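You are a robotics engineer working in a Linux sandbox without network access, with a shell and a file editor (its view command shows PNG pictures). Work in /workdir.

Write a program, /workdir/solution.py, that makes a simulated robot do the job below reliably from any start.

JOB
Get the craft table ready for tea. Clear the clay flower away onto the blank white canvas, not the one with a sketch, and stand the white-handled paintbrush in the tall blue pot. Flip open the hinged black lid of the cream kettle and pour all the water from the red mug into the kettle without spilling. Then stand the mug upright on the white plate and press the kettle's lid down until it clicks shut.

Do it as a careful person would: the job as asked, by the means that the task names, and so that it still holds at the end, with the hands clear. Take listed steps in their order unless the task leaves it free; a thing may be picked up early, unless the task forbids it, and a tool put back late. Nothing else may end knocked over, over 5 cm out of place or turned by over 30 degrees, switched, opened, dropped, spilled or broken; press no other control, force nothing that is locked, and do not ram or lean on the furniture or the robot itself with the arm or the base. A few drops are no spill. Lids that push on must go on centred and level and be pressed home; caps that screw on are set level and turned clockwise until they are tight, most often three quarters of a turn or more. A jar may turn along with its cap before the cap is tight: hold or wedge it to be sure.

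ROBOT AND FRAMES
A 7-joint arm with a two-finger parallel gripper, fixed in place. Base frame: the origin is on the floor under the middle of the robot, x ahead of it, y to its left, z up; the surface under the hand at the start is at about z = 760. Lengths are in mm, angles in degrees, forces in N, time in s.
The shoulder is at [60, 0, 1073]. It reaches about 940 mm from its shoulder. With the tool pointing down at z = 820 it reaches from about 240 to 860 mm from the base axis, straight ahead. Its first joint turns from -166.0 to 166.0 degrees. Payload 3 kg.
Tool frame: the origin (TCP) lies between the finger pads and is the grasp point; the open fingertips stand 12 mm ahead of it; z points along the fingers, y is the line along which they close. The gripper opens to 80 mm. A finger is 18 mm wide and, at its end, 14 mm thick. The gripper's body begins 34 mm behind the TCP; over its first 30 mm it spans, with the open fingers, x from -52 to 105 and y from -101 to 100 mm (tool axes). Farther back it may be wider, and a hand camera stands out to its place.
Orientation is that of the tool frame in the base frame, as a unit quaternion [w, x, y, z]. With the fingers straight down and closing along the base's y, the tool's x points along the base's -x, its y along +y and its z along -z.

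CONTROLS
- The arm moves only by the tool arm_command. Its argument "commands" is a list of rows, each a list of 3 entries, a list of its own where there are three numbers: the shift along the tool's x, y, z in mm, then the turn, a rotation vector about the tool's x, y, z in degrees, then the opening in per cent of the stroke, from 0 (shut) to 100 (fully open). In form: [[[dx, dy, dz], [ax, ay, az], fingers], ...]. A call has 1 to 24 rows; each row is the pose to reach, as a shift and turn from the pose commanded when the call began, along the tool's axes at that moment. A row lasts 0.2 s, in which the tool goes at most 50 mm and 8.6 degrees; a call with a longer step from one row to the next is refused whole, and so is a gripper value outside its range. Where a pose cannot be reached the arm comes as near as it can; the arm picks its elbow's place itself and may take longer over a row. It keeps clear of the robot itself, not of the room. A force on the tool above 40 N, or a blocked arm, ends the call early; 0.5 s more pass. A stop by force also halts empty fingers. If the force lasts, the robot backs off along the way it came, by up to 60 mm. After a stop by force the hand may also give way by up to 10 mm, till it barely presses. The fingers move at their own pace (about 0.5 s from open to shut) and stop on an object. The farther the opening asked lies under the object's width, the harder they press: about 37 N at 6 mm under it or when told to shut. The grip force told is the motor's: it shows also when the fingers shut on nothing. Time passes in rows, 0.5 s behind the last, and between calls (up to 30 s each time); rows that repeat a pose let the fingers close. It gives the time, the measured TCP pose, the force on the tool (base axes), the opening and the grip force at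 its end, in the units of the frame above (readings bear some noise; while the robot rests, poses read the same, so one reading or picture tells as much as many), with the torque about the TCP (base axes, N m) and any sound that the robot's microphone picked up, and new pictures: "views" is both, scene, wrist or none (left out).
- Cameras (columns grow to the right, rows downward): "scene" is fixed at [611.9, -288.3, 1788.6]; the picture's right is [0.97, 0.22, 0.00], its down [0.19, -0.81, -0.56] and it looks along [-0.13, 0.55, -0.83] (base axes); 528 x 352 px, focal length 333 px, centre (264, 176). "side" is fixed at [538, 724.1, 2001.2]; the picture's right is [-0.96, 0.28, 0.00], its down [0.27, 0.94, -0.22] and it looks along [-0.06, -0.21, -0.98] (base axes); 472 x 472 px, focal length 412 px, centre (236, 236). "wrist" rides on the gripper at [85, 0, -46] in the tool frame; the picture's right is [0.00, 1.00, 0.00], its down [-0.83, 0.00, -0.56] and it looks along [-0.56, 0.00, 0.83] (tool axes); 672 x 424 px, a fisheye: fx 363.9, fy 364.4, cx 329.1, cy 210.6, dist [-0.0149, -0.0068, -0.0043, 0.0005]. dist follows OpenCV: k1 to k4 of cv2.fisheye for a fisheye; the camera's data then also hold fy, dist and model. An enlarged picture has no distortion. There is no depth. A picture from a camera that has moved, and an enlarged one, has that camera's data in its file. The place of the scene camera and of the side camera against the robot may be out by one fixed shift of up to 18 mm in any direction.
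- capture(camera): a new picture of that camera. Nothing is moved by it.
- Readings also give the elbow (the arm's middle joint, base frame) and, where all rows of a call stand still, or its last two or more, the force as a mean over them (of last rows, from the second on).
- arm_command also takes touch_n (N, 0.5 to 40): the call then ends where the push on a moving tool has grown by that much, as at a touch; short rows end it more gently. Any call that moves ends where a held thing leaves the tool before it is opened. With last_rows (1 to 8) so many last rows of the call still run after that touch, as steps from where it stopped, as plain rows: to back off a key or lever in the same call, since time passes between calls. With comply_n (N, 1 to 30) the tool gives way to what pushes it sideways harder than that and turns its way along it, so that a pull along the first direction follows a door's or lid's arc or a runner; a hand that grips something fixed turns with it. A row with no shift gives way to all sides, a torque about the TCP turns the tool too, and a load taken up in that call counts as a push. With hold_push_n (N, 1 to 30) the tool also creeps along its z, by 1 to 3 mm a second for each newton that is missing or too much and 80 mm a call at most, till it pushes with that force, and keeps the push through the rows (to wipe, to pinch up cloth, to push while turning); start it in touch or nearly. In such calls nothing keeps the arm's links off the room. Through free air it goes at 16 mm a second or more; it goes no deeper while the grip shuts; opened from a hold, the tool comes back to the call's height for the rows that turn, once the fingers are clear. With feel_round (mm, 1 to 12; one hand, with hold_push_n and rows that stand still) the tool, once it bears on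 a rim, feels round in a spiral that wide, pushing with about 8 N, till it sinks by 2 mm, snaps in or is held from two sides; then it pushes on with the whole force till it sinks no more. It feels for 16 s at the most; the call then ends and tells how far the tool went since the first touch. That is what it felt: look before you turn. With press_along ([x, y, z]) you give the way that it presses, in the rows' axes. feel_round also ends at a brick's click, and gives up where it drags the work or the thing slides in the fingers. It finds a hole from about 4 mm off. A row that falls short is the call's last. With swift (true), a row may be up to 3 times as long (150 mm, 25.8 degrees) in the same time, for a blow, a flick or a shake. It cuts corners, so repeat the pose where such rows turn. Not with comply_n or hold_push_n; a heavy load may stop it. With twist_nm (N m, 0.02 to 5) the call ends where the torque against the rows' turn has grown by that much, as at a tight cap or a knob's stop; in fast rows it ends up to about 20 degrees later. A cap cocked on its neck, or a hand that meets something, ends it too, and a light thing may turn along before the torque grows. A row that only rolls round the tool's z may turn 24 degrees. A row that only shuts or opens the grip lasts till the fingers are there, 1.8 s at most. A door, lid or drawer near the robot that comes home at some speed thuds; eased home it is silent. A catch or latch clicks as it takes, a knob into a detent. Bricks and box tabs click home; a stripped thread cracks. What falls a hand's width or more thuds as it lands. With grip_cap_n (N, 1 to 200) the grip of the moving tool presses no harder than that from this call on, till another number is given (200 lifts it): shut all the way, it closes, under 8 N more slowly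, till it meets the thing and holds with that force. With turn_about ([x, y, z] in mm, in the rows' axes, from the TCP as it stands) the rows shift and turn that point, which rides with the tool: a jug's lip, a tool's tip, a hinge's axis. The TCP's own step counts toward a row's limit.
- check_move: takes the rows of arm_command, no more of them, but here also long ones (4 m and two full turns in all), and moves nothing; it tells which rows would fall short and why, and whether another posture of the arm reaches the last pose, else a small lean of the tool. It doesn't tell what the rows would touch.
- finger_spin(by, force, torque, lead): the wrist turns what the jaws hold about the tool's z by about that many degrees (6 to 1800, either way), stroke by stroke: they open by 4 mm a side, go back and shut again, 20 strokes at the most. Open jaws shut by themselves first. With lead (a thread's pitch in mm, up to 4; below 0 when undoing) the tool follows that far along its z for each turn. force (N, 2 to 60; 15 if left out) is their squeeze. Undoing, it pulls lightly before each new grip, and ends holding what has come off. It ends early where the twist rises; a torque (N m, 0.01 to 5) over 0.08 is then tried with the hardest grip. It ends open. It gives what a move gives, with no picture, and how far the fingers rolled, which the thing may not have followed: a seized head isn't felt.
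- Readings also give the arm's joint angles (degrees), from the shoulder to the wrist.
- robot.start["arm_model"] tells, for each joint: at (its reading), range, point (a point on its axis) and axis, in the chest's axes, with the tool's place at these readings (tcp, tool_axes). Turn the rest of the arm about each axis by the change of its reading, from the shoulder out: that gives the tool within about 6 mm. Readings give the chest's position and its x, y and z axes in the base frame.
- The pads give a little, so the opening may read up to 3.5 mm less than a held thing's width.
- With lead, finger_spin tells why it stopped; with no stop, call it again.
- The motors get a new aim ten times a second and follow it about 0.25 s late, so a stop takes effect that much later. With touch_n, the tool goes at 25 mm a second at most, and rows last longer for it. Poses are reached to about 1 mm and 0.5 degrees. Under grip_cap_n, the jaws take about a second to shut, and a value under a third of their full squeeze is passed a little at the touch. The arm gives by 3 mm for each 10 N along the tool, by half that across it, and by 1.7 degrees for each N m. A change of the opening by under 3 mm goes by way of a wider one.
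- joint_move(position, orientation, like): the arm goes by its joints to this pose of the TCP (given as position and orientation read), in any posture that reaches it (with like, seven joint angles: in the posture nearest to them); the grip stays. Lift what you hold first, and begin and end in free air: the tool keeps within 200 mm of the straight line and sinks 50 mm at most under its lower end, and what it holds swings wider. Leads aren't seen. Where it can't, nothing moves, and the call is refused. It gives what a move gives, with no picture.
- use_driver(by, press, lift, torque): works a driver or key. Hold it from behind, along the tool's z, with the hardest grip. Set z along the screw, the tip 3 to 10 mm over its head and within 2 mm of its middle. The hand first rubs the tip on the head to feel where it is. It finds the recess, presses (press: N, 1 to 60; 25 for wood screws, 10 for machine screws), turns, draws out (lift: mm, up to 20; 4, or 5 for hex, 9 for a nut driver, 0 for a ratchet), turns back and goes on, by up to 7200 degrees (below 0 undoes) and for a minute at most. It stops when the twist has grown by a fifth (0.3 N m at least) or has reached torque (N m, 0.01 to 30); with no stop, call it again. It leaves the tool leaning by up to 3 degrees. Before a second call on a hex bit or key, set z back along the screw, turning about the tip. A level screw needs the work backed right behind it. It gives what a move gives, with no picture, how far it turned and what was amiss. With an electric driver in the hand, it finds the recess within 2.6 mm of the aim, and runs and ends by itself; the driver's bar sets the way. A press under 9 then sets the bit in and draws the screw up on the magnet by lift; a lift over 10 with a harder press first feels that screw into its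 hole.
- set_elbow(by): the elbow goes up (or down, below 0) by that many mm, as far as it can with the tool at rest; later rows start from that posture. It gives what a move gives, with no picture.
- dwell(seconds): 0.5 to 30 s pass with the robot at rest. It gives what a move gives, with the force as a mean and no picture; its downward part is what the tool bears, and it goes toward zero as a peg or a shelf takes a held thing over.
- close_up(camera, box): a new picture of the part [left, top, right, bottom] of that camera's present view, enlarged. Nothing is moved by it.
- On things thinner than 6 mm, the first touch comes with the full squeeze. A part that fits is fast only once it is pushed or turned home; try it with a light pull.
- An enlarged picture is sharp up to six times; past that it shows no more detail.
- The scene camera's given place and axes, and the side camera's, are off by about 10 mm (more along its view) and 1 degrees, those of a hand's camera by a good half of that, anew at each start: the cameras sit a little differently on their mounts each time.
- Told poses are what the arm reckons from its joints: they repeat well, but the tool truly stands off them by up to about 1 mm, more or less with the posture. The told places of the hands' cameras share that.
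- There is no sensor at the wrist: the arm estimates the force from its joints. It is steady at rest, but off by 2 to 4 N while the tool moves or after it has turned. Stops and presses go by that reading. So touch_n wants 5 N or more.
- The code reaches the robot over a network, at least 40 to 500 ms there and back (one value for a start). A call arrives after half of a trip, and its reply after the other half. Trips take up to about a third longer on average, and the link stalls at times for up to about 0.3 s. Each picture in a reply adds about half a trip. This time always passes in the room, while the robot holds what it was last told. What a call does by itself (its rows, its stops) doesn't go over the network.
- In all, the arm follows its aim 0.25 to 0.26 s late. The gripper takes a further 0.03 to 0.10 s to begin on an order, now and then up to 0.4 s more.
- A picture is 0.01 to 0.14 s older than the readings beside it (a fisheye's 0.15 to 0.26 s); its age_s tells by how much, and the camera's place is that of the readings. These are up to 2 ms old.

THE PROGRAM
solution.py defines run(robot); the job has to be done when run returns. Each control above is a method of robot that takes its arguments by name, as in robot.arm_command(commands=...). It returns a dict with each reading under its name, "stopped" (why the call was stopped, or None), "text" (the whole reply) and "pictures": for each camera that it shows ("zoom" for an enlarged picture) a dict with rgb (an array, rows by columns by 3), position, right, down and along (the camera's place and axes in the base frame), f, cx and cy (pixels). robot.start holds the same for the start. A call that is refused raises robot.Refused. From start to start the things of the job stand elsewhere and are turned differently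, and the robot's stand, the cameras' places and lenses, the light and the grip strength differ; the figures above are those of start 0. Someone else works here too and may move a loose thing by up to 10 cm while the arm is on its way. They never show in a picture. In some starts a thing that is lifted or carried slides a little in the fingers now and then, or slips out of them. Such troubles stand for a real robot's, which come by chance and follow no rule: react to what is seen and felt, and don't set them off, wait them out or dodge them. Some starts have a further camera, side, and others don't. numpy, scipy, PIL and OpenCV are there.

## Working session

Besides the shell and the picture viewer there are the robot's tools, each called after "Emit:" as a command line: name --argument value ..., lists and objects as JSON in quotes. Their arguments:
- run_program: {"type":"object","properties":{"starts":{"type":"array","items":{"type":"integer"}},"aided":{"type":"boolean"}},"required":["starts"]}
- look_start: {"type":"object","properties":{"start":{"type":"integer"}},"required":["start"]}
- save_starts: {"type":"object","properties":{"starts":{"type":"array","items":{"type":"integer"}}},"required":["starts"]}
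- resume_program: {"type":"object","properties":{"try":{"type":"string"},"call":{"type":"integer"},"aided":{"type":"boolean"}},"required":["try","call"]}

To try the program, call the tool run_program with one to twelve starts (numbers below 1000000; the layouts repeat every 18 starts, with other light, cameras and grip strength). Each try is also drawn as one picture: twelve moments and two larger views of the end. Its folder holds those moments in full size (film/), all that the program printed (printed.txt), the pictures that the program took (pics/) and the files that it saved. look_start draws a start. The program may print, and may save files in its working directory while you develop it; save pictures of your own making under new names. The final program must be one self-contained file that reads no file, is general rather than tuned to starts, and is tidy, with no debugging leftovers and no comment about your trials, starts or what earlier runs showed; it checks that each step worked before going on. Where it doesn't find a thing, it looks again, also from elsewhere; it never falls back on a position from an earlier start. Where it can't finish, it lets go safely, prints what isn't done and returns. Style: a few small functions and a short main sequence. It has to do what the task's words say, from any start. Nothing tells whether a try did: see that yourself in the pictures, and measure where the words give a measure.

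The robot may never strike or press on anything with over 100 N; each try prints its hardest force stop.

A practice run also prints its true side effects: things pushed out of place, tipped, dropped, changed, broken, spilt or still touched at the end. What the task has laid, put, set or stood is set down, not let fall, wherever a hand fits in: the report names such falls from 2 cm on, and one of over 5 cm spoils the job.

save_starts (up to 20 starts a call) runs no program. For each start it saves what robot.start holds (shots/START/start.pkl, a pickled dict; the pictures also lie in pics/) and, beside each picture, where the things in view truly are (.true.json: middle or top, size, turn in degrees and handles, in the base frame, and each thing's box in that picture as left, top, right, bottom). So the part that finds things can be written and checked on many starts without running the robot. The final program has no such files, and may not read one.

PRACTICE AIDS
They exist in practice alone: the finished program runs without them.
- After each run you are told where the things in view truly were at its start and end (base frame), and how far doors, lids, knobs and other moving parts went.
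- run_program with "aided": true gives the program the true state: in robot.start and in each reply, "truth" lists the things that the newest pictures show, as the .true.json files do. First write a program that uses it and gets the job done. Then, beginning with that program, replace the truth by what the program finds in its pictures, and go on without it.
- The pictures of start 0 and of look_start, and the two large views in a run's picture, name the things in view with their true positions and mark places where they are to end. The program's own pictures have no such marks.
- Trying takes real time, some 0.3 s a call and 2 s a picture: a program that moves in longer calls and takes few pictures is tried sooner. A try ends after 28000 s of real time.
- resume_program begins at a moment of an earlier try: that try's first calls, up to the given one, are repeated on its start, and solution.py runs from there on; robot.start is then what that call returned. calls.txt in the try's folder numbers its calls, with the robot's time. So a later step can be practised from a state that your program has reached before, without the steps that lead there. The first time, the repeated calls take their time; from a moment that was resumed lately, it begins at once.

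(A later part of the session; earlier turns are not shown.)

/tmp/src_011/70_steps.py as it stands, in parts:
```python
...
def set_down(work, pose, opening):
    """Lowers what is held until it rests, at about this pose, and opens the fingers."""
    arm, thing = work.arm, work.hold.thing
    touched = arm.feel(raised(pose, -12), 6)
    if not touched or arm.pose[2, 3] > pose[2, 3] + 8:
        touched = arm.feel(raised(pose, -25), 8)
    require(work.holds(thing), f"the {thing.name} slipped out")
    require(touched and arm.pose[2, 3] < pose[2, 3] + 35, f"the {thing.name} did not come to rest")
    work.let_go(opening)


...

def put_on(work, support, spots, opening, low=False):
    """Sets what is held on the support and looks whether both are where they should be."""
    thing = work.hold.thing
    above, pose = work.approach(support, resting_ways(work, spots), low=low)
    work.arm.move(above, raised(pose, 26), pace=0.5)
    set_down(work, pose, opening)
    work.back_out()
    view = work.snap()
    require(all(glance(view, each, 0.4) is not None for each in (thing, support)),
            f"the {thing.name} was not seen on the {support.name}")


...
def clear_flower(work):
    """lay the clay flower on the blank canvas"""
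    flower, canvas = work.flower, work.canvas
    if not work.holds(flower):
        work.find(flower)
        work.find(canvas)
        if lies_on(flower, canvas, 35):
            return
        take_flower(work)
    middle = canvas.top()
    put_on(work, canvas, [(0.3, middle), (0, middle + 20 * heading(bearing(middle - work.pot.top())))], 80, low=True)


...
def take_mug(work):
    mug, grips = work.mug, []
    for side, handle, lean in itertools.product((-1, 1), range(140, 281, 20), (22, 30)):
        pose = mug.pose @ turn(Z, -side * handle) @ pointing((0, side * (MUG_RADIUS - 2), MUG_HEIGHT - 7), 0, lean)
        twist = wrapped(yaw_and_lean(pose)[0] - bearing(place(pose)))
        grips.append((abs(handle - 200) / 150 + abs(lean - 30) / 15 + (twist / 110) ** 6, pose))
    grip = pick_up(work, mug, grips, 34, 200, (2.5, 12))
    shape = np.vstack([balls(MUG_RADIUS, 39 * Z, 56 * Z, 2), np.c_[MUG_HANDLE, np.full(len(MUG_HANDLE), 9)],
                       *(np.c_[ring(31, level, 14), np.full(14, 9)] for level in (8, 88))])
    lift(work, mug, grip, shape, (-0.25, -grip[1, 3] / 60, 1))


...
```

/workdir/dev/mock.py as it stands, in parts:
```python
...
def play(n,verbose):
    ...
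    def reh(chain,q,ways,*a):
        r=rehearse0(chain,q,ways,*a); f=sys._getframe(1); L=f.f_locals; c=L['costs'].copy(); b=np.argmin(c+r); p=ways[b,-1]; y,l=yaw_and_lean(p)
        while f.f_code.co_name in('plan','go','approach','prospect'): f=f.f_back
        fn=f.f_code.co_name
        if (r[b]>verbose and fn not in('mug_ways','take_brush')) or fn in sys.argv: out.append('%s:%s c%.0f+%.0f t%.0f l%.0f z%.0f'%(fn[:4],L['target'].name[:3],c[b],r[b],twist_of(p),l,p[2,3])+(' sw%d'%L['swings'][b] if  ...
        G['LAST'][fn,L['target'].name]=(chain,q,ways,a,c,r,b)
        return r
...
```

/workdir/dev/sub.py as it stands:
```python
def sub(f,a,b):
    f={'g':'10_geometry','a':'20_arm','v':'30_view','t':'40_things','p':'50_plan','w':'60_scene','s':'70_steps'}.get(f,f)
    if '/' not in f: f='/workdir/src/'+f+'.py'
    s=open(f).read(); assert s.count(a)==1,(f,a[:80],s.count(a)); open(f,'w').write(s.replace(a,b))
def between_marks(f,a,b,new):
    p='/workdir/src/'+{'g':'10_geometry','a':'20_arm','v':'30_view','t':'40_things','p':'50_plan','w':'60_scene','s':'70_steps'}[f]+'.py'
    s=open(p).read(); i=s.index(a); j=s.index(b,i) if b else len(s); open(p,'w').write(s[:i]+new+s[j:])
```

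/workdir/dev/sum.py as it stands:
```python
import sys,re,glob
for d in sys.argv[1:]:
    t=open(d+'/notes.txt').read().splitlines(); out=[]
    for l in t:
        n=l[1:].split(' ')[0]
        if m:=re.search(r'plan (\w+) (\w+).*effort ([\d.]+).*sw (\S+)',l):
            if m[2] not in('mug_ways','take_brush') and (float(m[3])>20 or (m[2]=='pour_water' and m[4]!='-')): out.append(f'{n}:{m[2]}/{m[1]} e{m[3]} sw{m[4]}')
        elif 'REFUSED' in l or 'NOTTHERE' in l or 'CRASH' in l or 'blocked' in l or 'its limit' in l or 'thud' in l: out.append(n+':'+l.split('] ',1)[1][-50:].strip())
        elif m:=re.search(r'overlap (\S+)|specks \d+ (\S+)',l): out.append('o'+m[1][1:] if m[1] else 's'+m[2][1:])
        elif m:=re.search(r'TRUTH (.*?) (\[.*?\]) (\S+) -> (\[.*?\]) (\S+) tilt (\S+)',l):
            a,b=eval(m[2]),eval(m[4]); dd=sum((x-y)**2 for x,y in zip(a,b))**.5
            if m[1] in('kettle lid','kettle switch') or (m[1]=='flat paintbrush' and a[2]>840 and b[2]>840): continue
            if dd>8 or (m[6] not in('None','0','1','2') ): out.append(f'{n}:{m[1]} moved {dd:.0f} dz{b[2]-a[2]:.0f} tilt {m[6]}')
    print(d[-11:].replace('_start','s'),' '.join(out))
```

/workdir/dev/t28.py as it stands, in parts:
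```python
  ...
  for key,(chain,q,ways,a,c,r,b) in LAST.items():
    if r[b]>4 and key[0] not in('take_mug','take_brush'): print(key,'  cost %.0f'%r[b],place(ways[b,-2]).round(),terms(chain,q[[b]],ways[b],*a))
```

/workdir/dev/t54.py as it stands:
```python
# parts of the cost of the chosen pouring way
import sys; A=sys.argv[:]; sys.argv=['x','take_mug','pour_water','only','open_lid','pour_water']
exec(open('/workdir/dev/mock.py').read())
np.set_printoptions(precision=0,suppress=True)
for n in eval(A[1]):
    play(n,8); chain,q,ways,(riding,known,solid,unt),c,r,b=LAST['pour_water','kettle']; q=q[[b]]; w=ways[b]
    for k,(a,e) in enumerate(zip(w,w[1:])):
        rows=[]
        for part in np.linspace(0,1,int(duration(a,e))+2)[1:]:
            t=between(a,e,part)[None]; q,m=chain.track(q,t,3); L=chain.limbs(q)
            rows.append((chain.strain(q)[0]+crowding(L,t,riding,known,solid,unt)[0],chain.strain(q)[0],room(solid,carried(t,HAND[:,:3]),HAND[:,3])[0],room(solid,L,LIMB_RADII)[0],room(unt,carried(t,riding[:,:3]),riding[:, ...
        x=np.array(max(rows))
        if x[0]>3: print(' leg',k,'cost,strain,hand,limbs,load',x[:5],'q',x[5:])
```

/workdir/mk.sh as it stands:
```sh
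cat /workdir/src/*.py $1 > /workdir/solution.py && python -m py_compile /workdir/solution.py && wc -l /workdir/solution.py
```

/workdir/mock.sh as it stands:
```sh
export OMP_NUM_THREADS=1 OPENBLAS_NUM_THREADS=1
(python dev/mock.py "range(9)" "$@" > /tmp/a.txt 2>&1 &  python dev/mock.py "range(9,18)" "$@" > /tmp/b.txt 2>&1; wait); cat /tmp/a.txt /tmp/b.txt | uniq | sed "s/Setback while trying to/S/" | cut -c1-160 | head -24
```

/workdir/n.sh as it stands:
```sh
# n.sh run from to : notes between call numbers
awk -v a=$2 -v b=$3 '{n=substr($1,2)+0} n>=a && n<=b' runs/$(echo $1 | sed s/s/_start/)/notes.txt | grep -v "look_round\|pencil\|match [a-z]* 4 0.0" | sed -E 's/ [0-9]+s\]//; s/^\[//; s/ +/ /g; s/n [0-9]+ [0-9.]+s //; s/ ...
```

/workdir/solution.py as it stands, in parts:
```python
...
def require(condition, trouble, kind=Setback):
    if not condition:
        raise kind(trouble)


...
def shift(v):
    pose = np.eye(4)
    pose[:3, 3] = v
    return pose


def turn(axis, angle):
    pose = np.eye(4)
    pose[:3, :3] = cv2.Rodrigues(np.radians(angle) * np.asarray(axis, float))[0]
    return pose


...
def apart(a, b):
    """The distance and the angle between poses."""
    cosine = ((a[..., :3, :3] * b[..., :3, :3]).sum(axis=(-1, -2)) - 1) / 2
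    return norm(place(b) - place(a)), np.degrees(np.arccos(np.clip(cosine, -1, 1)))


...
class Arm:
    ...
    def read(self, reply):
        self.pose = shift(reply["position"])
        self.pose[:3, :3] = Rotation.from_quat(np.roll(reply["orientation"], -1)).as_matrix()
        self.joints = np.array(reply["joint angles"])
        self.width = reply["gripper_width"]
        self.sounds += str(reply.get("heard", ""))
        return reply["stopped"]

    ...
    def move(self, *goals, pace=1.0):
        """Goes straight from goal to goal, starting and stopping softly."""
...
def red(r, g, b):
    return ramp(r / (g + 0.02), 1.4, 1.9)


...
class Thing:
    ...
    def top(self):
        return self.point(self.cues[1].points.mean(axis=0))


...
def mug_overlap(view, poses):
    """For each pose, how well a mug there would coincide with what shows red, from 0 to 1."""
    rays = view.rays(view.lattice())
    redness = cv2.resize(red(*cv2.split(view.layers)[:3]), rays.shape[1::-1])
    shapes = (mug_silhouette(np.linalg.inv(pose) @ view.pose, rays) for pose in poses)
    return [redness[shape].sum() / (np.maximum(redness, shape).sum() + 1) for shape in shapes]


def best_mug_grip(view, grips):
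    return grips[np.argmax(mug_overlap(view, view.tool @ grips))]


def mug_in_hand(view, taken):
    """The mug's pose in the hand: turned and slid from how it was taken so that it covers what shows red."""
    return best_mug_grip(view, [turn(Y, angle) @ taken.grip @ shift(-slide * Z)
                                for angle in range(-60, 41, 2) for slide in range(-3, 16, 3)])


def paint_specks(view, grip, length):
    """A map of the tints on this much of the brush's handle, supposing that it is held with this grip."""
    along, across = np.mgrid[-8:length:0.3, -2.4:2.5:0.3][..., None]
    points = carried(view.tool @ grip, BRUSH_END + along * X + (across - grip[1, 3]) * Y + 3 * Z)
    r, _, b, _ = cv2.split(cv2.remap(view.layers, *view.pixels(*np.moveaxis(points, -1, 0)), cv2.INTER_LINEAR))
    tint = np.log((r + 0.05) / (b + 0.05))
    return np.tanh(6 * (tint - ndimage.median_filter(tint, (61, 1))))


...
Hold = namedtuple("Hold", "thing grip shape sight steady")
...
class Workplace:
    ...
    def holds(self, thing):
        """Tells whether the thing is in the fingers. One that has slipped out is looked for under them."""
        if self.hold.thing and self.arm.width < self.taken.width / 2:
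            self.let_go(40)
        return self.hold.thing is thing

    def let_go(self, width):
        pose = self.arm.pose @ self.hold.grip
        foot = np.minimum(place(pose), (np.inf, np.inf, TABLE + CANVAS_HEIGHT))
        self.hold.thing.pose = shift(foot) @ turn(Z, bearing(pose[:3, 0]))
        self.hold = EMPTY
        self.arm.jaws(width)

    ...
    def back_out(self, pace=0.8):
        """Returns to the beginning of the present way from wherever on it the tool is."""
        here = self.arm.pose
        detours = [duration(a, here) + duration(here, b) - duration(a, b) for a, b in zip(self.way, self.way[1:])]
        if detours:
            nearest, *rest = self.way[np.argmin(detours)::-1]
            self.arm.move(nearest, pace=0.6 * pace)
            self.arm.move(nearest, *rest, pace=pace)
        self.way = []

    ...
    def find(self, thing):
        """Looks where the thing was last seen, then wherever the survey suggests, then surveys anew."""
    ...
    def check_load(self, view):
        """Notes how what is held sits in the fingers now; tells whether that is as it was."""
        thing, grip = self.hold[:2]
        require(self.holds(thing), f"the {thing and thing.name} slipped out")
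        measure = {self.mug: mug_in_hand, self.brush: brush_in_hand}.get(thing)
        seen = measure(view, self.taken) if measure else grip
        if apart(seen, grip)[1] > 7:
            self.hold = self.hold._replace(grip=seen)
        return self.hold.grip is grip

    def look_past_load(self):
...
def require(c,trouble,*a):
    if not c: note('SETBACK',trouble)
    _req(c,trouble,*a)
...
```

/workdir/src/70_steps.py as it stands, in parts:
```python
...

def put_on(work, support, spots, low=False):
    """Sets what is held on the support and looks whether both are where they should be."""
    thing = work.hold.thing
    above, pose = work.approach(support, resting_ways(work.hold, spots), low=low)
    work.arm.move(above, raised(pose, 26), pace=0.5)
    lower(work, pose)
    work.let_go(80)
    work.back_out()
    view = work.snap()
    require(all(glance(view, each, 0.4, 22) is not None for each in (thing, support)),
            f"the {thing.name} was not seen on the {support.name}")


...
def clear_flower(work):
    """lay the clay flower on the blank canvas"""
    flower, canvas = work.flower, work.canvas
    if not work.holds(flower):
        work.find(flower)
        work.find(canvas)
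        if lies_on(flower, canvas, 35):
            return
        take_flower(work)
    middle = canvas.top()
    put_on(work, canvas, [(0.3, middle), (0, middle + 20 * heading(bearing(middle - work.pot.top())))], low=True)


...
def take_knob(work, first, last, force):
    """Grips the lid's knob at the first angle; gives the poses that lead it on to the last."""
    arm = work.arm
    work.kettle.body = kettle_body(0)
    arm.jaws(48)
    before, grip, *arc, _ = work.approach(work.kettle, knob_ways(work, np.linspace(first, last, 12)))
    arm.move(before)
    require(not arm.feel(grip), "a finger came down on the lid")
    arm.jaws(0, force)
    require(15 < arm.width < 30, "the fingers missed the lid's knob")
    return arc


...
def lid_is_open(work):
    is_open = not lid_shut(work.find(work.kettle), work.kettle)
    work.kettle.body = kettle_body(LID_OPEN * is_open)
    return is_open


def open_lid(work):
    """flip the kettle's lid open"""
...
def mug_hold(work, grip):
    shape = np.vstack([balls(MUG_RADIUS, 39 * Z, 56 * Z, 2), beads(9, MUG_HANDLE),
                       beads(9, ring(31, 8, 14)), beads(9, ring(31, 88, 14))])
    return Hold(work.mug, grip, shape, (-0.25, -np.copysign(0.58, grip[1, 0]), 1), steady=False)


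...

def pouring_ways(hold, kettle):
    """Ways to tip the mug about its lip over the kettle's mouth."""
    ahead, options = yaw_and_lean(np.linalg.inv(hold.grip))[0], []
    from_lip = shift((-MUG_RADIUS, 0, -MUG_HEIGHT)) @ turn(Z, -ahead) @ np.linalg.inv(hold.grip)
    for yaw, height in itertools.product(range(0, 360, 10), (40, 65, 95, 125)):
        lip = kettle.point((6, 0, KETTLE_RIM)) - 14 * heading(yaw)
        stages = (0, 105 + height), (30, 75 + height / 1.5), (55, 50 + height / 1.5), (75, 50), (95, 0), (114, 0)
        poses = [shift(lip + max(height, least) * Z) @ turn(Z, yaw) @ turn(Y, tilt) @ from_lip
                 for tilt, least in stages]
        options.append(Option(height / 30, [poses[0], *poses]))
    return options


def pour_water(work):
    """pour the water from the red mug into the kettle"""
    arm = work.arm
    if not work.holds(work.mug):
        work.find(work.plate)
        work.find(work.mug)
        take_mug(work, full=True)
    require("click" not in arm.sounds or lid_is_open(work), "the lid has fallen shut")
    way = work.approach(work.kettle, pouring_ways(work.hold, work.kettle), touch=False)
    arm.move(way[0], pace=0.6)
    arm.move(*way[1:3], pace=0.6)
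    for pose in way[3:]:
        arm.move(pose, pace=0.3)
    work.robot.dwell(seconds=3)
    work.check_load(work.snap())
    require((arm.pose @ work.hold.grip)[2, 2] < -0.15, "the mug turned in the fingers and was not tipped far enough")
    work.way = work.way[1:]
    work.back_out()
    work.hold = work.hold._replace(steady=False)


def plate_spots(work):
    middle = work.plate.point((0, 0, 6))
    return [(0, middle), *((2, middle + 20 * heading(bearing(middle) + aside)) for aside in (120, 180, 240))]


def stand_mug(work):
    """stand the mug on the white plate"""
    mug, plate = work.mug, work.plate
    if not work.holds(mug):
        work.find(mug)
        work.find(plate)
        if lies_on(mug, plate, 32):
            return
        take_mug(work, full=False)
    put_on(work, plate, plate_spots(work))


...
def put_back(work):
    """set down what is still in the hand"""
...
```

Emit:
run_program --starts '[121,119,108,110]' --aided true

```text
start 121: the program ran to its end; ended at 836 s after 444 calls; force stops 0; side effects: none; picture: runs/033_start121/film.png
truly, at the start (base frame, mm): clay flower middle [699.0, 331.0, 789.0], turned -180.0 degrees; blank canvas middle [607.0, -2.0, 768.0], turned -102.0 degrees; flat paintbrush middle [584.0, 257.0, 772.0], turned -7.0 degrees; brush pot top [942.0, 60.0, 764.0], turned 148.0 degrees; kettle lid middle [377.0, 426.0, 959.0], turned to -0.0 degrees (shut 0.0, open 82.0); mug middle [304.0, 164.0, 807.0], turned 100.0 degrees; kettle middle [405.0, 421.0, 858.0], turned -9.0 degrees; side plate middle [317.0, 821.0, 770.0], turned 92.0 degrees; kettle switch middle [414.0, 322.0, 782.0], turned to -0.0 degrees (shut 0.0, open 14.0)
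truly, at the end (base frame, mm): clay flower middle [587.0, -9.0, 794.0], turned -121.0 degrees; blank canvas middle [607.0, -2.0, 768.0], turned -102.0 degrees; flat paintbrush middle [962.0, 55.0, 845.0], turned -17.0 degrees; brush pot top [942.0, 60.0, 764.0], turned 148.0 degrees; kettle lid middle [377.0, 426.0, 959.0], turned to -0.0 degrees (shut 0.0, open 82.0); mug middle [317.0, 805.0, 814.0], turned -89.0 degrees; kettle middle [405.0, 422.0, 858.0], turned -7.0 degrees; side plate middle [317.0, 821.0, 770.0], turned 91.0 degrees
truly, parts that move: kettle lid turns from 0 (shut) to 82 (open) degrees: -0 at the start, -0 to 82 on the way, -0 at the end; kettle switch turns from 0 (shut) to 14 (open) degrees: -0 at the start, -0 to -0 on the way, 0 at the end; silver bottle flip lid turns from 0 (shut) to 150 (open) degrees: -0 at the start, -0 to -0 on the way, -0 at the end; dryer switch turns from -10 (shut) to 10 (open) degrees: -10 at the start, -10 to -10 on the way, -10 at the end; ivory bottle flip lid turns from 0 (shut) to 150 (open) degrees: -0 at the start, -0 to -0 on the way, -0 at the end; dryer heat dial turns from -50 (shut) to 50 (open) degrees: -50 at the start, -50 to -50 on the way, -50 at the end; stone taupe bottle flip lid turns from 0 (shut) to 150 (open) degrees: -0 at the start, -0 to -0 on the way, -0 at the end; slate grey bottle flip lid turns from 0 (shut) to 150 (open) degrees: 0 at the start, 0 to 0 on the way, 0 at the end
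Setback while trying to stand the mug on the white plate: the plate is out of reach

start 119: the program ran to its end; ended at 807 s after 384 calls; force stops 0; side effects: none; picture: runs/033_start119/film.png
truly, at the start (base frame, mm): clay flower middle [749.0, 481.0, 789.0], turned -180.0 degrees; blank canvas middle [745.0, 171.0, 768.0], turned 9.0 degrees; flat paintbrush middle [588.0, 393.0, 772.0], turned 76.0 degrees; brush pot top [938.0, 165.0, 764.0], turned 116.0 degrees; kettle lid middle [330.0, 562.0, 959.0], turned to -0.0 degrees (shut 0.0, open 82.0); mug middle [293.0, 241.0, 807.0], turned -83.0 degrees; kettle middle [358.0, 560.0, 858.0], turned -4.0 degrees; side plate middle [432.0, 807.0, 770.0], turned -34.0 degrees
truly, at the end (base frame, mm): clay flower middle [724.0, 173.0, 794.0], turned 149.0 degrees; blank canvas middle [745.0, 171.0, 768.0], turned 9.0 degrees; flat paintbrush middle [954.0, 151.0, 845.0], turned -31.0 degrees; brush pot top [938.0, 165.0, 764.0], turned 116.0 degrees; kettle lid middle [328.0, 562.0, 959.0], turned to -0.0 degrees (shut 0.0, open 82.0); mug middle [410.0, 785.0, 814.0], turned -169.0 degrees; kettle middle [356.0, 560.0, 858.0], turned -2.0 degrees; side plate middle [432.0, 807.0, 770.0], turned -34.0 degrees; kettle switch middle [377.0, 462.0, 782.0], turned to 0.0 degrees (shut 0.0, open 14.0); water pot middle [693.0, 734.0, 800.0], turned -180.0 degrees
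truly, parts that move: kettle lid turns from 0 (shut) to 82 (open) degrees: -0 at the start, -0 to 82 on the way, -0 at the end; kettle switch turns from 0 (shut) to 14 (open) degrees: -0 at the start, -0 to -0 on the way, 0 at the end; dryer switch turns from -10 (shut) to 10 (open) degrees: -10 at the start, -10 to -10 on the way, -10 at the end; dryer heat dial turns from -50 (shut) to 50 (open) degrees: -50 at the start, -50 to -50 on the way, -50 at the end; silver bottle flip lid turns from 0 (shut) to 150 (open) degrees: -0 at the start, -0 to -0 on the way, -0 at the end; ivory bottle flip lid turns from 0 (shut) to 150 (open) degrees: -0 at the start, -0 to -0 on the way, -0 at the end; stone taupe bottle flip lid turns from 0 (shut) to 150 (open) degrees: -0 at the start, -0 to -0 on the way, -0 at the end; right table drawer slides from 0 (shut) to 330 (open) mm: 0 at the start, 0 to 0 on the way, 0 at the end

start 108: the program ran to its end; ended at 721 s after 410 calls; force stops 0; side effects: none; picture: runs/033_start108/film.png
truly, at the start (base frame, mm): clay flower middle [750.0, 281.0, 789.0], turned 180.0 degrees; blank canvas middle [694.0, -23.0, 768.0], turned 2.0 degrees; flat paintbrush middle [616.0, 217.0, 772.0], turned -45.0 degrees; brush pot top [941.0, 11.0, 764.0], turned 115.0 degrees; kettle lid middle [414.0, 349.0, 959.0], turned to -0.0 degrees (shut 0.0, open 82.0); mug middle [304.0, 114.0, 807.0], turned -143.0 degrees; kettle middle [386.0, 350.0, 858.0], turned 180.0 degrees; side plate middle [398.0, 770.0, 770.0], turned -22.0 degrees
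truly, at the end (base frame, mm): clay flower middle [672.0, -25.0, 794.0], turned 165.0 degrees; blank canvas middle [694.0, -23.0, 768.0], turned 2.0 degrees; flat paintbrush middle [962.0, 5.0, 845.0], turned -5.0 degrees; brush pot top [941.0, 11.0, 764.0], turned 115.0 degrees; kettle lid middle [413.0, 349.0, 959.0], turned to -0.0 degrees (shut 0.0, open 82.0); mug middle [399.0, 789.0, 814.0], turned 97.0 degrees; kettle middle [385.0, 350.0, 858.0], turned 179.0 degrees; side plate middle [398.0, 770.0, 770.0], turned -22.0 degrees; kettle switch middle [363.0, 447.0, 782.0], turned to 0.0 degrees (shut 0.0, open 14.0)
truly, parts that move: kettle lid turns from 0 (shut) to 82 (open) degrees: -0 at the start, -0 to 81.9 on the way, -0 at the end; kettle switch turns from 0 (shut) to 14 (open) degrees: -0 at the start, -0 to -0 on the way, 0 at the end; silver bottle flip lid turns from 0 (shut) to 150 (open) degrees: -0 at the start, -0 to -0 on the way, -0 at the end; ivory bottle flip lid turns from 0 (shut) to 150 (open) degrees: -0 at the start, -0 to -0 on the way, -0 at the end; dryer switch turns from -10 (shut) to 10 (open) degrees: -10 at the start, -10 to -10 on the way, -10 at the end; dryer heat dial turns from -50 (shut) to 50 (open) degrees: -50 at the start, -50 to -50 on the way, -50 at the end; stone taupe bottle flip lid turns from 0 (shut) to 150 (open) degrees: -0 at the start, -0 to -0 on the way, -0 at the end; slate grey bottle flip lid turns from 0 (shut) to 150 (open) degrees: 0 at the start, 0 to 0 on the way, 0 at the end
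Setback while trying to pour the water from the red mug into the kettle: what is held has turned in the fingers

start 110: the program ran to its end; ended at 1068 s after 707 calls; force stops 0; side effects: mug tipped; spilled 56 ml or g; something was spilt; picture: runs/033_start110/film.png
truly, at the start (base frame, mm): clay flower middle [750.0, 381.0, 789.0], turned 180.0 degrees; blank canvas middle [725.0, 30.0, 768.0], turned -102.0 degrees; flat paintbrush middle [611.0, 362.0, 772.0], turned 51.0 degrees; brush pot top [890.0, 74.0, 764.0], turned 48.0 degrees; kettle lid middle [393.0, 418.0, 959.0], turned to -0.0 degrees (shut 0.0, open 82.0); mug middle [480.0, 183.0, 807.0], turned -106.0 degrees; kettle middle [393.0, 446.0, 858.0], turned 93.0 degrees; side plate middle [474.0, 725.0, 770.0], turned -63.0 degrees
truly, at the end (base frame, mm): clay flower middle [702.0, 26.0, 794.0], turned 163.0 degrees; blank canvas middle [725.0, 30.0, 768.0], turned -102.0 degrees; flat paintbrush middle [902.0, 56.0, 845.0], turned -45.0 degrees; brush pot top [890.0, 74.0, 764.0], turned 48.0 degrees; kettle lid middle [401.0, 421.0, 959.0], turned to -0.0 degrees (shut 0.0, open 82.0); mug middle [505.0, 704.0, 799.0], turned 120.0 degrees; kettle middle [397.0, 449.0, 858.0], turned 100.0 degrees; side plate middle [474.0, 725.0, 770.0], turned -63.0 degrees; kettle switch middle [488.0, 489.0, 782.0], turned to 0.0 degrees (shut 0.0, open 14.0); water pot middle [693.0, 634.0, 800.0], turned 180.0 degrees; tea biscuit middle [725.0, 788.0, 792.0], turned 177.0 degrees; tea biscuit middle [732.0, 772.0, 790.0], turned 177.0 degrees; grape middle [741.0, 741.0, 785.0], turned 180.0 degrees; grape middle [755.0, 733.0, 799.0], turned 180.0 degrees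; clay heart middle [694.0, 484.0, 774.0], turned 180.0 degrees; grape middle [768.0, 716.0, 807.0], turned 180.0 degrees
truly, parts that move: kettle lid turns from 0 (shut) to 82 (open) degrees: -0 at the start, -0 to 82 on the way, -0 at the end; kettle switch turns from 0 (shut) to 14 (open) degrees: -0 at the start, -0 to -0 on the way, 0 at the end; dryer switch turns from -10 (shut) to 10 (open) degrees: -10 at the start, -10 to -10 on the way, -10 at the end; silver bottle flip lid turns from 0 (shut) to 150 (open) degrees: -0 at the start, -0 to -0 on the way, -0 at the end; dryer heat dial turns from -50 (shut) to 50 (open) degrees: -50 at the start, -50 to -50 on the way, -50 at the end; ivory bottle flip lid turns from 0 (shut) to 150 (open) degrees: -0 at the start, -0 to -0 on the way, -0 at the end; stone taupe bottle flip lid turns from 0 (shut) to 150 (open) degrees: -0 at the start, -0 to -0 on the way, -0 at the end; raw sienna bottle flip lid turns from 0 (shut) to 150 (open) degrees: 0 at the start, 0 to 0 on the way, 0 at the end
Setback while trying to pour the water from the red mug into the kettle: the mug turned in the fingers and was not tipped far enough
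Setback while trying to stand the mug on the white plate: the mug was not seen on the plate
Setback while trying to stand the mug on the white plate: the mug is nowhere to be seen
Setback while trying to stand the mug on the white plate: the mug is nowhere to be seen
Not done: stand the mug on the white plate; press the kettle's lid shut
```

```bash
cd /workdir; for s in 110 121 108 119; do echo == $s; awk '/plan mug take_mug/{p=1} p' runs/033_start$s/notes.txt | grep -v "look_round\|match\|mug_ways" | head -26 | sed -E 's/ +/ /g; s/n [0-9]+ [0-9.]+s //; s/stopped in //' | cut -c1-125 | awk '/stand_mug/{exit} 1'; done
```

```text
== 110
[281 439s] plan mug take_mug pref 7.2 effort 3.4 twist 43 lean 30 sw 0 [486. 204. 843.]
[289 451s] overlap 0.92
[292 463s] TRUTH mug [480.0, 183.0, 807.0] -106.0 -> [483.0, 189.0, 807.0] -96.0 tilt 0 
[293 464s] arm {'grip_cap_n': 200} z 842.9 w 79.0 F [-0.2, -0.3, 0.2] 
[298 472s] INHAND mug [30.3 -6.2 23.3] tilt 0 z 948.0 w 79.0
[299 473s] mug grip err(-1.4,-1.9,0|-2.2)
[300 474s] plan kettle pour_water pref 4.2 effort 0.6 twist -27 lean -84 sw - [ 384. 406. 1122.]
[305 486s] mug in hand turned 0; tilt est 0 true 0
[307 494s] INHAND mug [26.8 -5.5 28.3] tilt 48 z 1100.0 w 79.0
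[308 498s] INHAND mug [ 2.5 -6.2 40.6] tilt 32 z 1088.0 w 78.1
[310 505s] INHAND mug [-3.6 -7.6 40.6] tilt 64 z 1114.0 w 77.9
[313 510s] mug in hand turned 46; tilt est 68 true 63
[313 510s] SETBACK the mug turned in the fingers and was not tipped far enough
[317 522s] plan kettle pour_water pref 4.2 effort 48.5 twist 154 lean -130 sw - [ 404. 413. 1123.]
[317 522s] plan kettle pour_water pref 4.2 effort 48.4 twist 154 lean -130 sw 0 [ 404. 413. 1123.]
[322 534s] mug in hand turned 44; tilt est 2 true 4
[323 537s] TRUTH kettle lid [390.0, 469.0, 1016.0] None -> [391.0, 462.0, 1015.0] None tilt None 74.9
[324 542s] TRUTH kettle lid [391.0, 462.0, 1015.0] None -> [401.0, 421.0, 959.0] None tilt None -0.0
[324 542s] INHAND mug [-12.2 -7.8 37.2] tilt 39 z 1089.0 w 77.7
[324 542s] TRUTH kettle [392.0, 447.0, 858.0] 93.0 -> [397.0, 449.0, 858.0] 100.0 tilt 0 
[324 542s] TRUTH kettle switch [487.0, 476.0, 782.0] None -> [488.0, 489.0, 782.0] None tilt None 0.0
[324 542s] arm {} z 1112.6 w 77.7 F [-1.4, 2.3, -3.3] click
[326 550s] INHAND mug [-25.8 -7.7 29.7] tilt 60 z 1107.0 w 77.7
[330 558s] mug in hand turned 50; tilt est 110 true 79
[333 568s] ===== pour_water True
[334 569s] plan plate put_on pref 3.2 effort 11.5 twist 168 lean -16 sw 35 [482. 706. 846.]
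== 121
[281 480s] plan mug take_mug pref 10.8 effort 6.7 twist -125 lean 22 sw 70 [307. 141. 838.]
[289 495s] overlap 0.87
[292 507s] TRUTH mug [304.0, 164.0, 807.0] 100.0 -> [303.0, 157.0, 807.0] 109.0 tilt 0 
[293 508s] arm {'grip_cap_n': 200} z 837.8 w 78.0 F [1.6, 0.0, 0.1] 
[298 517s] INHAND mug [25.5 -8.9 22.7] tilt 0 z 947.0 w 78.0
[299 518s] mug grip err(0.6,0.2,1|-1.2)
[300 520s] plan kettle pour_water pref 1.3 effort 834.9 twist -19 lean -92 sw - [ 357. 419. 1039.]
[300 520s] plan kettle pour_water pref 4.5 effort 1.9 twist 32 lean -92 sw 35 [ 367. 412. 1124.]
[305 532s] mug in hand turned 2; tilt est 2 true 0
[307 541s] INHAND mug [23.9 -8.6 24.7] tilt 51 z 1104.0 w 78.0
[308 545s] INHAND mug [20.3 -8.9 27.3] tilt 64 z 1114.0 w 78.0
[313 557s] mug in hand turned 14; tilt est 100 true 103
[316 568s] ===== pour_water True
[317 569s] plan plate put_on pref 0.0 effort 406.7 twist -7 lean 8 sw 0 [316. 820. 841.]
[317 569s] SETBACK the plate is out of reach
[318 574s] plan mug put_back pref 2.9 effort 2.3 twist 157 lean 8 sw -70 [307. 146. 835.]
[323 591s] arm {'touch_n': 10} z 838.7 w 77.7 F [-0.2, -1.3, -5.1] row 23: touch 
[359 665s] plan mug take_mug pref 2.0 effort 3.4 twist 176 lean 30 sw 0 [303. 144. 843.]
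[367 681s] overlap 0.90
[370 692s] TRUTH mug [323.0, 155.0, 807.0] 29.0 -> [317.0, 153.0, 807.0] 39.0 tilt 0 
[371 694s] arm {'grip_cap_n': 200} z 842.6 w 79.1 F [0.7, -0.6, -0.5] 
[376 703s] INHAND mug [31.2 -6. 23.1] tilt 0 z 947.0 w 79.1
[377 704s] mug grip err(1.1,0.1,0|0.3)
[378 705s] plan plate put_on pref 0.0 effort 0.0 twist 3 lean 30 sw 0 [316. 820. 849.]
[383 723s] mug in hand turned 2; tilt est 2 true 0
[388 736s] arm {'touch_n': 6} z 848.9 w 79.1 F [0.9, -0.3, -3.2] row 16: touch 
== 108
[300 502s] plan mug take_mug pref 9.9 effort 2.9 twist 148 lean 30 sw 0 [314. 125. 843.]
[308 516s] overlap 0.86
[311 528s] TRUTH mug [304.0, 114.0, 807.0] -143.0 -> [291.0, 124.0, 807.0] -160.0 tilt 0 
[312 529s] arm {'grip_cap_n': 200} z 842.9 w 78.5 F [2.1, -0.2, -0.9] 
[317 538s] INHAND mug [-1.7 9.8 41.6] tilt 0 z 948.0 w 78.5
[318 539s] mug grip err(6.3,-0.9,1|-6.3)
[319 540s] plan kettle pour_water pref 4.2 effort 2.0 twist 82 lean -84 sw - [ 426. 340. 1122.]
[324 552s] mug in hand turned 8; tilt est 8 true 0
[324 552s] SETBACK what is held has turned in the fingers
[327 556s] plan kettle pour_water pref 4.2 effort 5.8 twist 82 lean -92 sw - [ 428. 338. 1123.]
[332 564s] mug in hand turned 8; tilt est 0 true 8
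[340 588s] mug in hand turned 10; tilt est 112 true 119
[342 595s] INHAND mug [-4.9 8.6 42.1] tilt 51 z 1075.0 w 78.5
[343 598s] ===== pour_water True
[344 600s] plan plate put_on pref 0.0 effort 0.0 twist 4 lean 22 sw 0 [399. 770. 846.]
[349 613s] mug in hand turned 12; tilt est 4 true 4
[354 624s] arm {'touch_n': 6} z 851.4 w 78.5 F [0.2, 0.6, -1.7] row 14: touch 
== 119
[281 558s] plan mug take_mug pref 18.4 effort 4.6 twist 75 lean 30 sw -35 [289. 262. 843.]
[289 574s] overlap 0.93
[292 586s] TRUTH mug [293.0, 241.0, 807.0] -83.0 -> [292.0, 247.0, 807.0] -71.0 tilt 0 
[293 588s] arm {'grip_cap_n': 200} z 842.7 w 79.1 F [1.1, 1.9, -0.6] 
[298 598s] INHAND mug [30. 2.3 23.9] tilt 0 z 947.0 w 79.1
[299 600s] mug grip err(1.2,-3.0,-0|4.3)
[300 602s] plan kettle pour_water pref 4.2 effort 24.7 twist -61 lean -84 sw - [ 312. 561. 1122.]
[306 623s] mug in hand turned 4; tilt est 4 true 0
[314 649s] mug in hand turned 4; tilt est 110 true 113
[317 660s] ===== pour_water True
[318 662s] plan plate put_on pref 2.6 effort 4.4 twist -43 lean 30 sw 35 [422. 787. 849.]
[323 679s] mug in hand turned 6; tilt est 6 true 1
[328 694s] arm {'touch_n': 6} z 849.5 w 79.0 F [0.8, -0.3, -2.0] row 16: touch 
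```

```bash
cd /workdir; export OMP_NUM_THREADS=1 OPENBLAS_NUM_THREADS=1; cp -r src /tmp/src_bak_straddle; python - <<'E'
exec(open('dev/sub.py').read())
old=open('/tmp/src_bak_rim/70_steps.py').read()
a='    return Hold(work.mug, grip, shape,'; b='def pouring_ways('
between_marks('s',a,b,old[old.index(a):old.index(b)])
sub('s','abs(handle - 200) / 150','abs(handle - 170) / 40')
sub('s','put_on(work, plate, plate_spots(work))','put_on(work, plate, plate_spots(work), 34)')
sub('s','def put_on(work, support, spots, low=False):','def put_on(work, support, spots, opening, low=False):')
sub('s','work.let_go(80)','work.let_go(opening)')
sub('s','work.pot.top())))], low=True)','work.pot.top())))], 80, low=True)')
between_marks('t','def best_mug_grip(','def paint_specks(','''def mug_in_hand(view, taken):
    """The mug's pose in the hand: turned and slid from how it was taken so that it covers what shows red."""
    grips = [turn(Y, angle) @ taken.grip @ shift(-slide * Z)
             for angle in range(-80, 41, 2) for slide in range(-3, 13, 3)]
    return grips[np.argmax(mug_overlap(view, view.tool @ grips))]


''')
sub('w','pace=0.6 * pace)','pace=0.5)')
sub('w','''            self.hold = self.hold._replace(grip=seen)
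''','''            self.hold = self.hold._replace(grip=seen)
        require(thing is not self.mug or apart(seen, self.taken.grip)[1] < 25, "the mug hangs askew", BadHold)
''')
sub('s','''    arm.move(*way[1:3], pace=0.6)
    for pose in way[3:]:
        arm.move(pose, pace=0.3)
''','''    for pose, pace in zip(way[1:], (0.6, 0.6, 0.3, 0.3, 0.3)):
        require("click" not in arm.sounds, "the lid has fallen shut")
        arm.move(pose, pace=pace)
''')
sub('s','''    require("click" not in arm.sounds or lid_is_open(work), "the lid has fallen shut")
''','')
sub('s','''    arm = work.arm
    if not work.holds(work.mug):
        work.find(work.plate)''','''    arm = work.arm
    if "click" in arm.sounds:
        put_back(work)
        open_lid(work)
    if not work.holds(work.mug):
        work.find(work.plate)''')
sub('dev/mock.py',"fn not in('mug_ways','take_brush')","fn not in('take_mug','take_brush')")
sub('dev/sum.py',"not in('mug_ways','take_brush')","not in('take_mug','take_brush')")
sub('dev/t54.py',"'take_mug',","")
E
sh mk.sh; sed -n '/^def pour_water/,/^def plate_spots/p' solution.py;  (python dev/t54.py "[10,11]" > /tmp/a.txt 2>&1 & python dev/t54.py "[7,13]" > /tmp/b.txt 2>&1; wait); cat /tmp/a.txt /tmp/b.txt; grep -h "click" runs/0[12]*/notes.txt | sed -E 's/.*\] *//' | sort | uniq -c
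```

```text
1379 /workdir/solution.py
def pour_water(work):
    """pour the water from the red mug into the kettle"""
    arm = work.arm
    if "click" in arm.sounds:
        put_back(work)
        open_lid(work)
    if not work.holds(work.mug):
        work.find(work.plate)
        work.find(work.mug)
        take_mug(work, full=True)
    way = work.approach(work.kettle, pouring_ways(work.hold, work.kettle), touch=False)
    arm.move(way[0], pace=0.6)
    for pose, pace in zip(way[1:], (0.6, 0.6, 0.3, 0.3, 0.3)):
        require("click" not in arm.sounds, "the lid has fallen shut")
        arm.move(pose, pace=pace)
    work.robot.dwell(seconds=3)
    work.check_load(work.snap())
    require((arm.pose @ work.hold.grip)[2, 2] < -0.15, "the mug turned in the fingers and was not tipped far enough")
    work.way = work.way[1:]
    work.back_out()
    work.hold = work.hold._replace(steady=False)


def plate_spots(work):
10 pour:ket c4+10 t92 l-84 z1121 s-220
 leg 11 cost,strain,hand,limbs,load [ 6.  4. 16. inf inf] q [-21. -69.  77. 148. -19.  70. -80.]
11 pour:ket c4+12 t-80 l-84 z1121 s-139
 leg 11 cost,strain,hand,limbs,load [ 4.  0. 13. inf inf] q [-92. -35. 124.  99.  90. 128.  50.]
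7 pour:ket c4+18 t56 l-84 z1121 s-79
 leg 5 cost,strain,hand,limbs,load [ 9.  9. 24. 34. inf] q [  9. -80.  15. 164.  45.  93. -85.]
 leg 6 cost,strain,hand,limbs,load [ 6.  6. inf inf inf] q [  8. -73.  17. 161.  46.  90. -87.]
13 pour:ket c4+23 t49 l-84 z1121 s+79
 leg 7 cost,strain,hand,limbs,load [11.  0. inf inf  6.] q [ 22. -24.  24. 132.  22.  64. -64.]
 leg 8 cost,strain,hand,limbs,load [ 8.  0. inf inf  8.] q [ 18. -18.  32. 127.   6.  71. -53.]
      7 click
     11 stopped in row 10: touch click
      3 stopped in row 6: touch click
      5 stopped in row 7: touch click
      9 stopped in row 8: touch click
      1 stopped in row 9: the arm was blocked (forearm on something outside) click
     20 stopped in row 9: touch click
```

```bash
cd /workdir; export OMP_NUM_THREADS=1 OPENBLAS_NUM_THREADS=1; python - <<'E'
exec(open('dev/sub.py').read())
sub('s','(30, 75 + height / 1.5), (55, 50 + height / 1.5)','(30, 70 + height), (55, 50 + 0.75 * height)')
E
sh mk.sh; time sh mock.sh 8
```

```text
1379 /workdir/solution.py
0 
1 
2 
3 
4 
5 
6 
7 pour:ket c4+10 t74 l-84 z1121 s-79
8 
9 
10 pick:bru c10+9 t126 l-10 z781 sw-70 | pour:ket c4+9 t92 l-84 z1121 s-220
11 pour:ket c4+11 t-80 l-84 z1121 s-139
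12 
13 
14 
15 
16 
17 
real	7m2.317s
user	13m19.649s
sys	0m10.308s
```

```bash
cd /workdir; sh mk.sh "dev/trace.py dev/inject.py"
```

```text
1505 /workdir/solution.py
```

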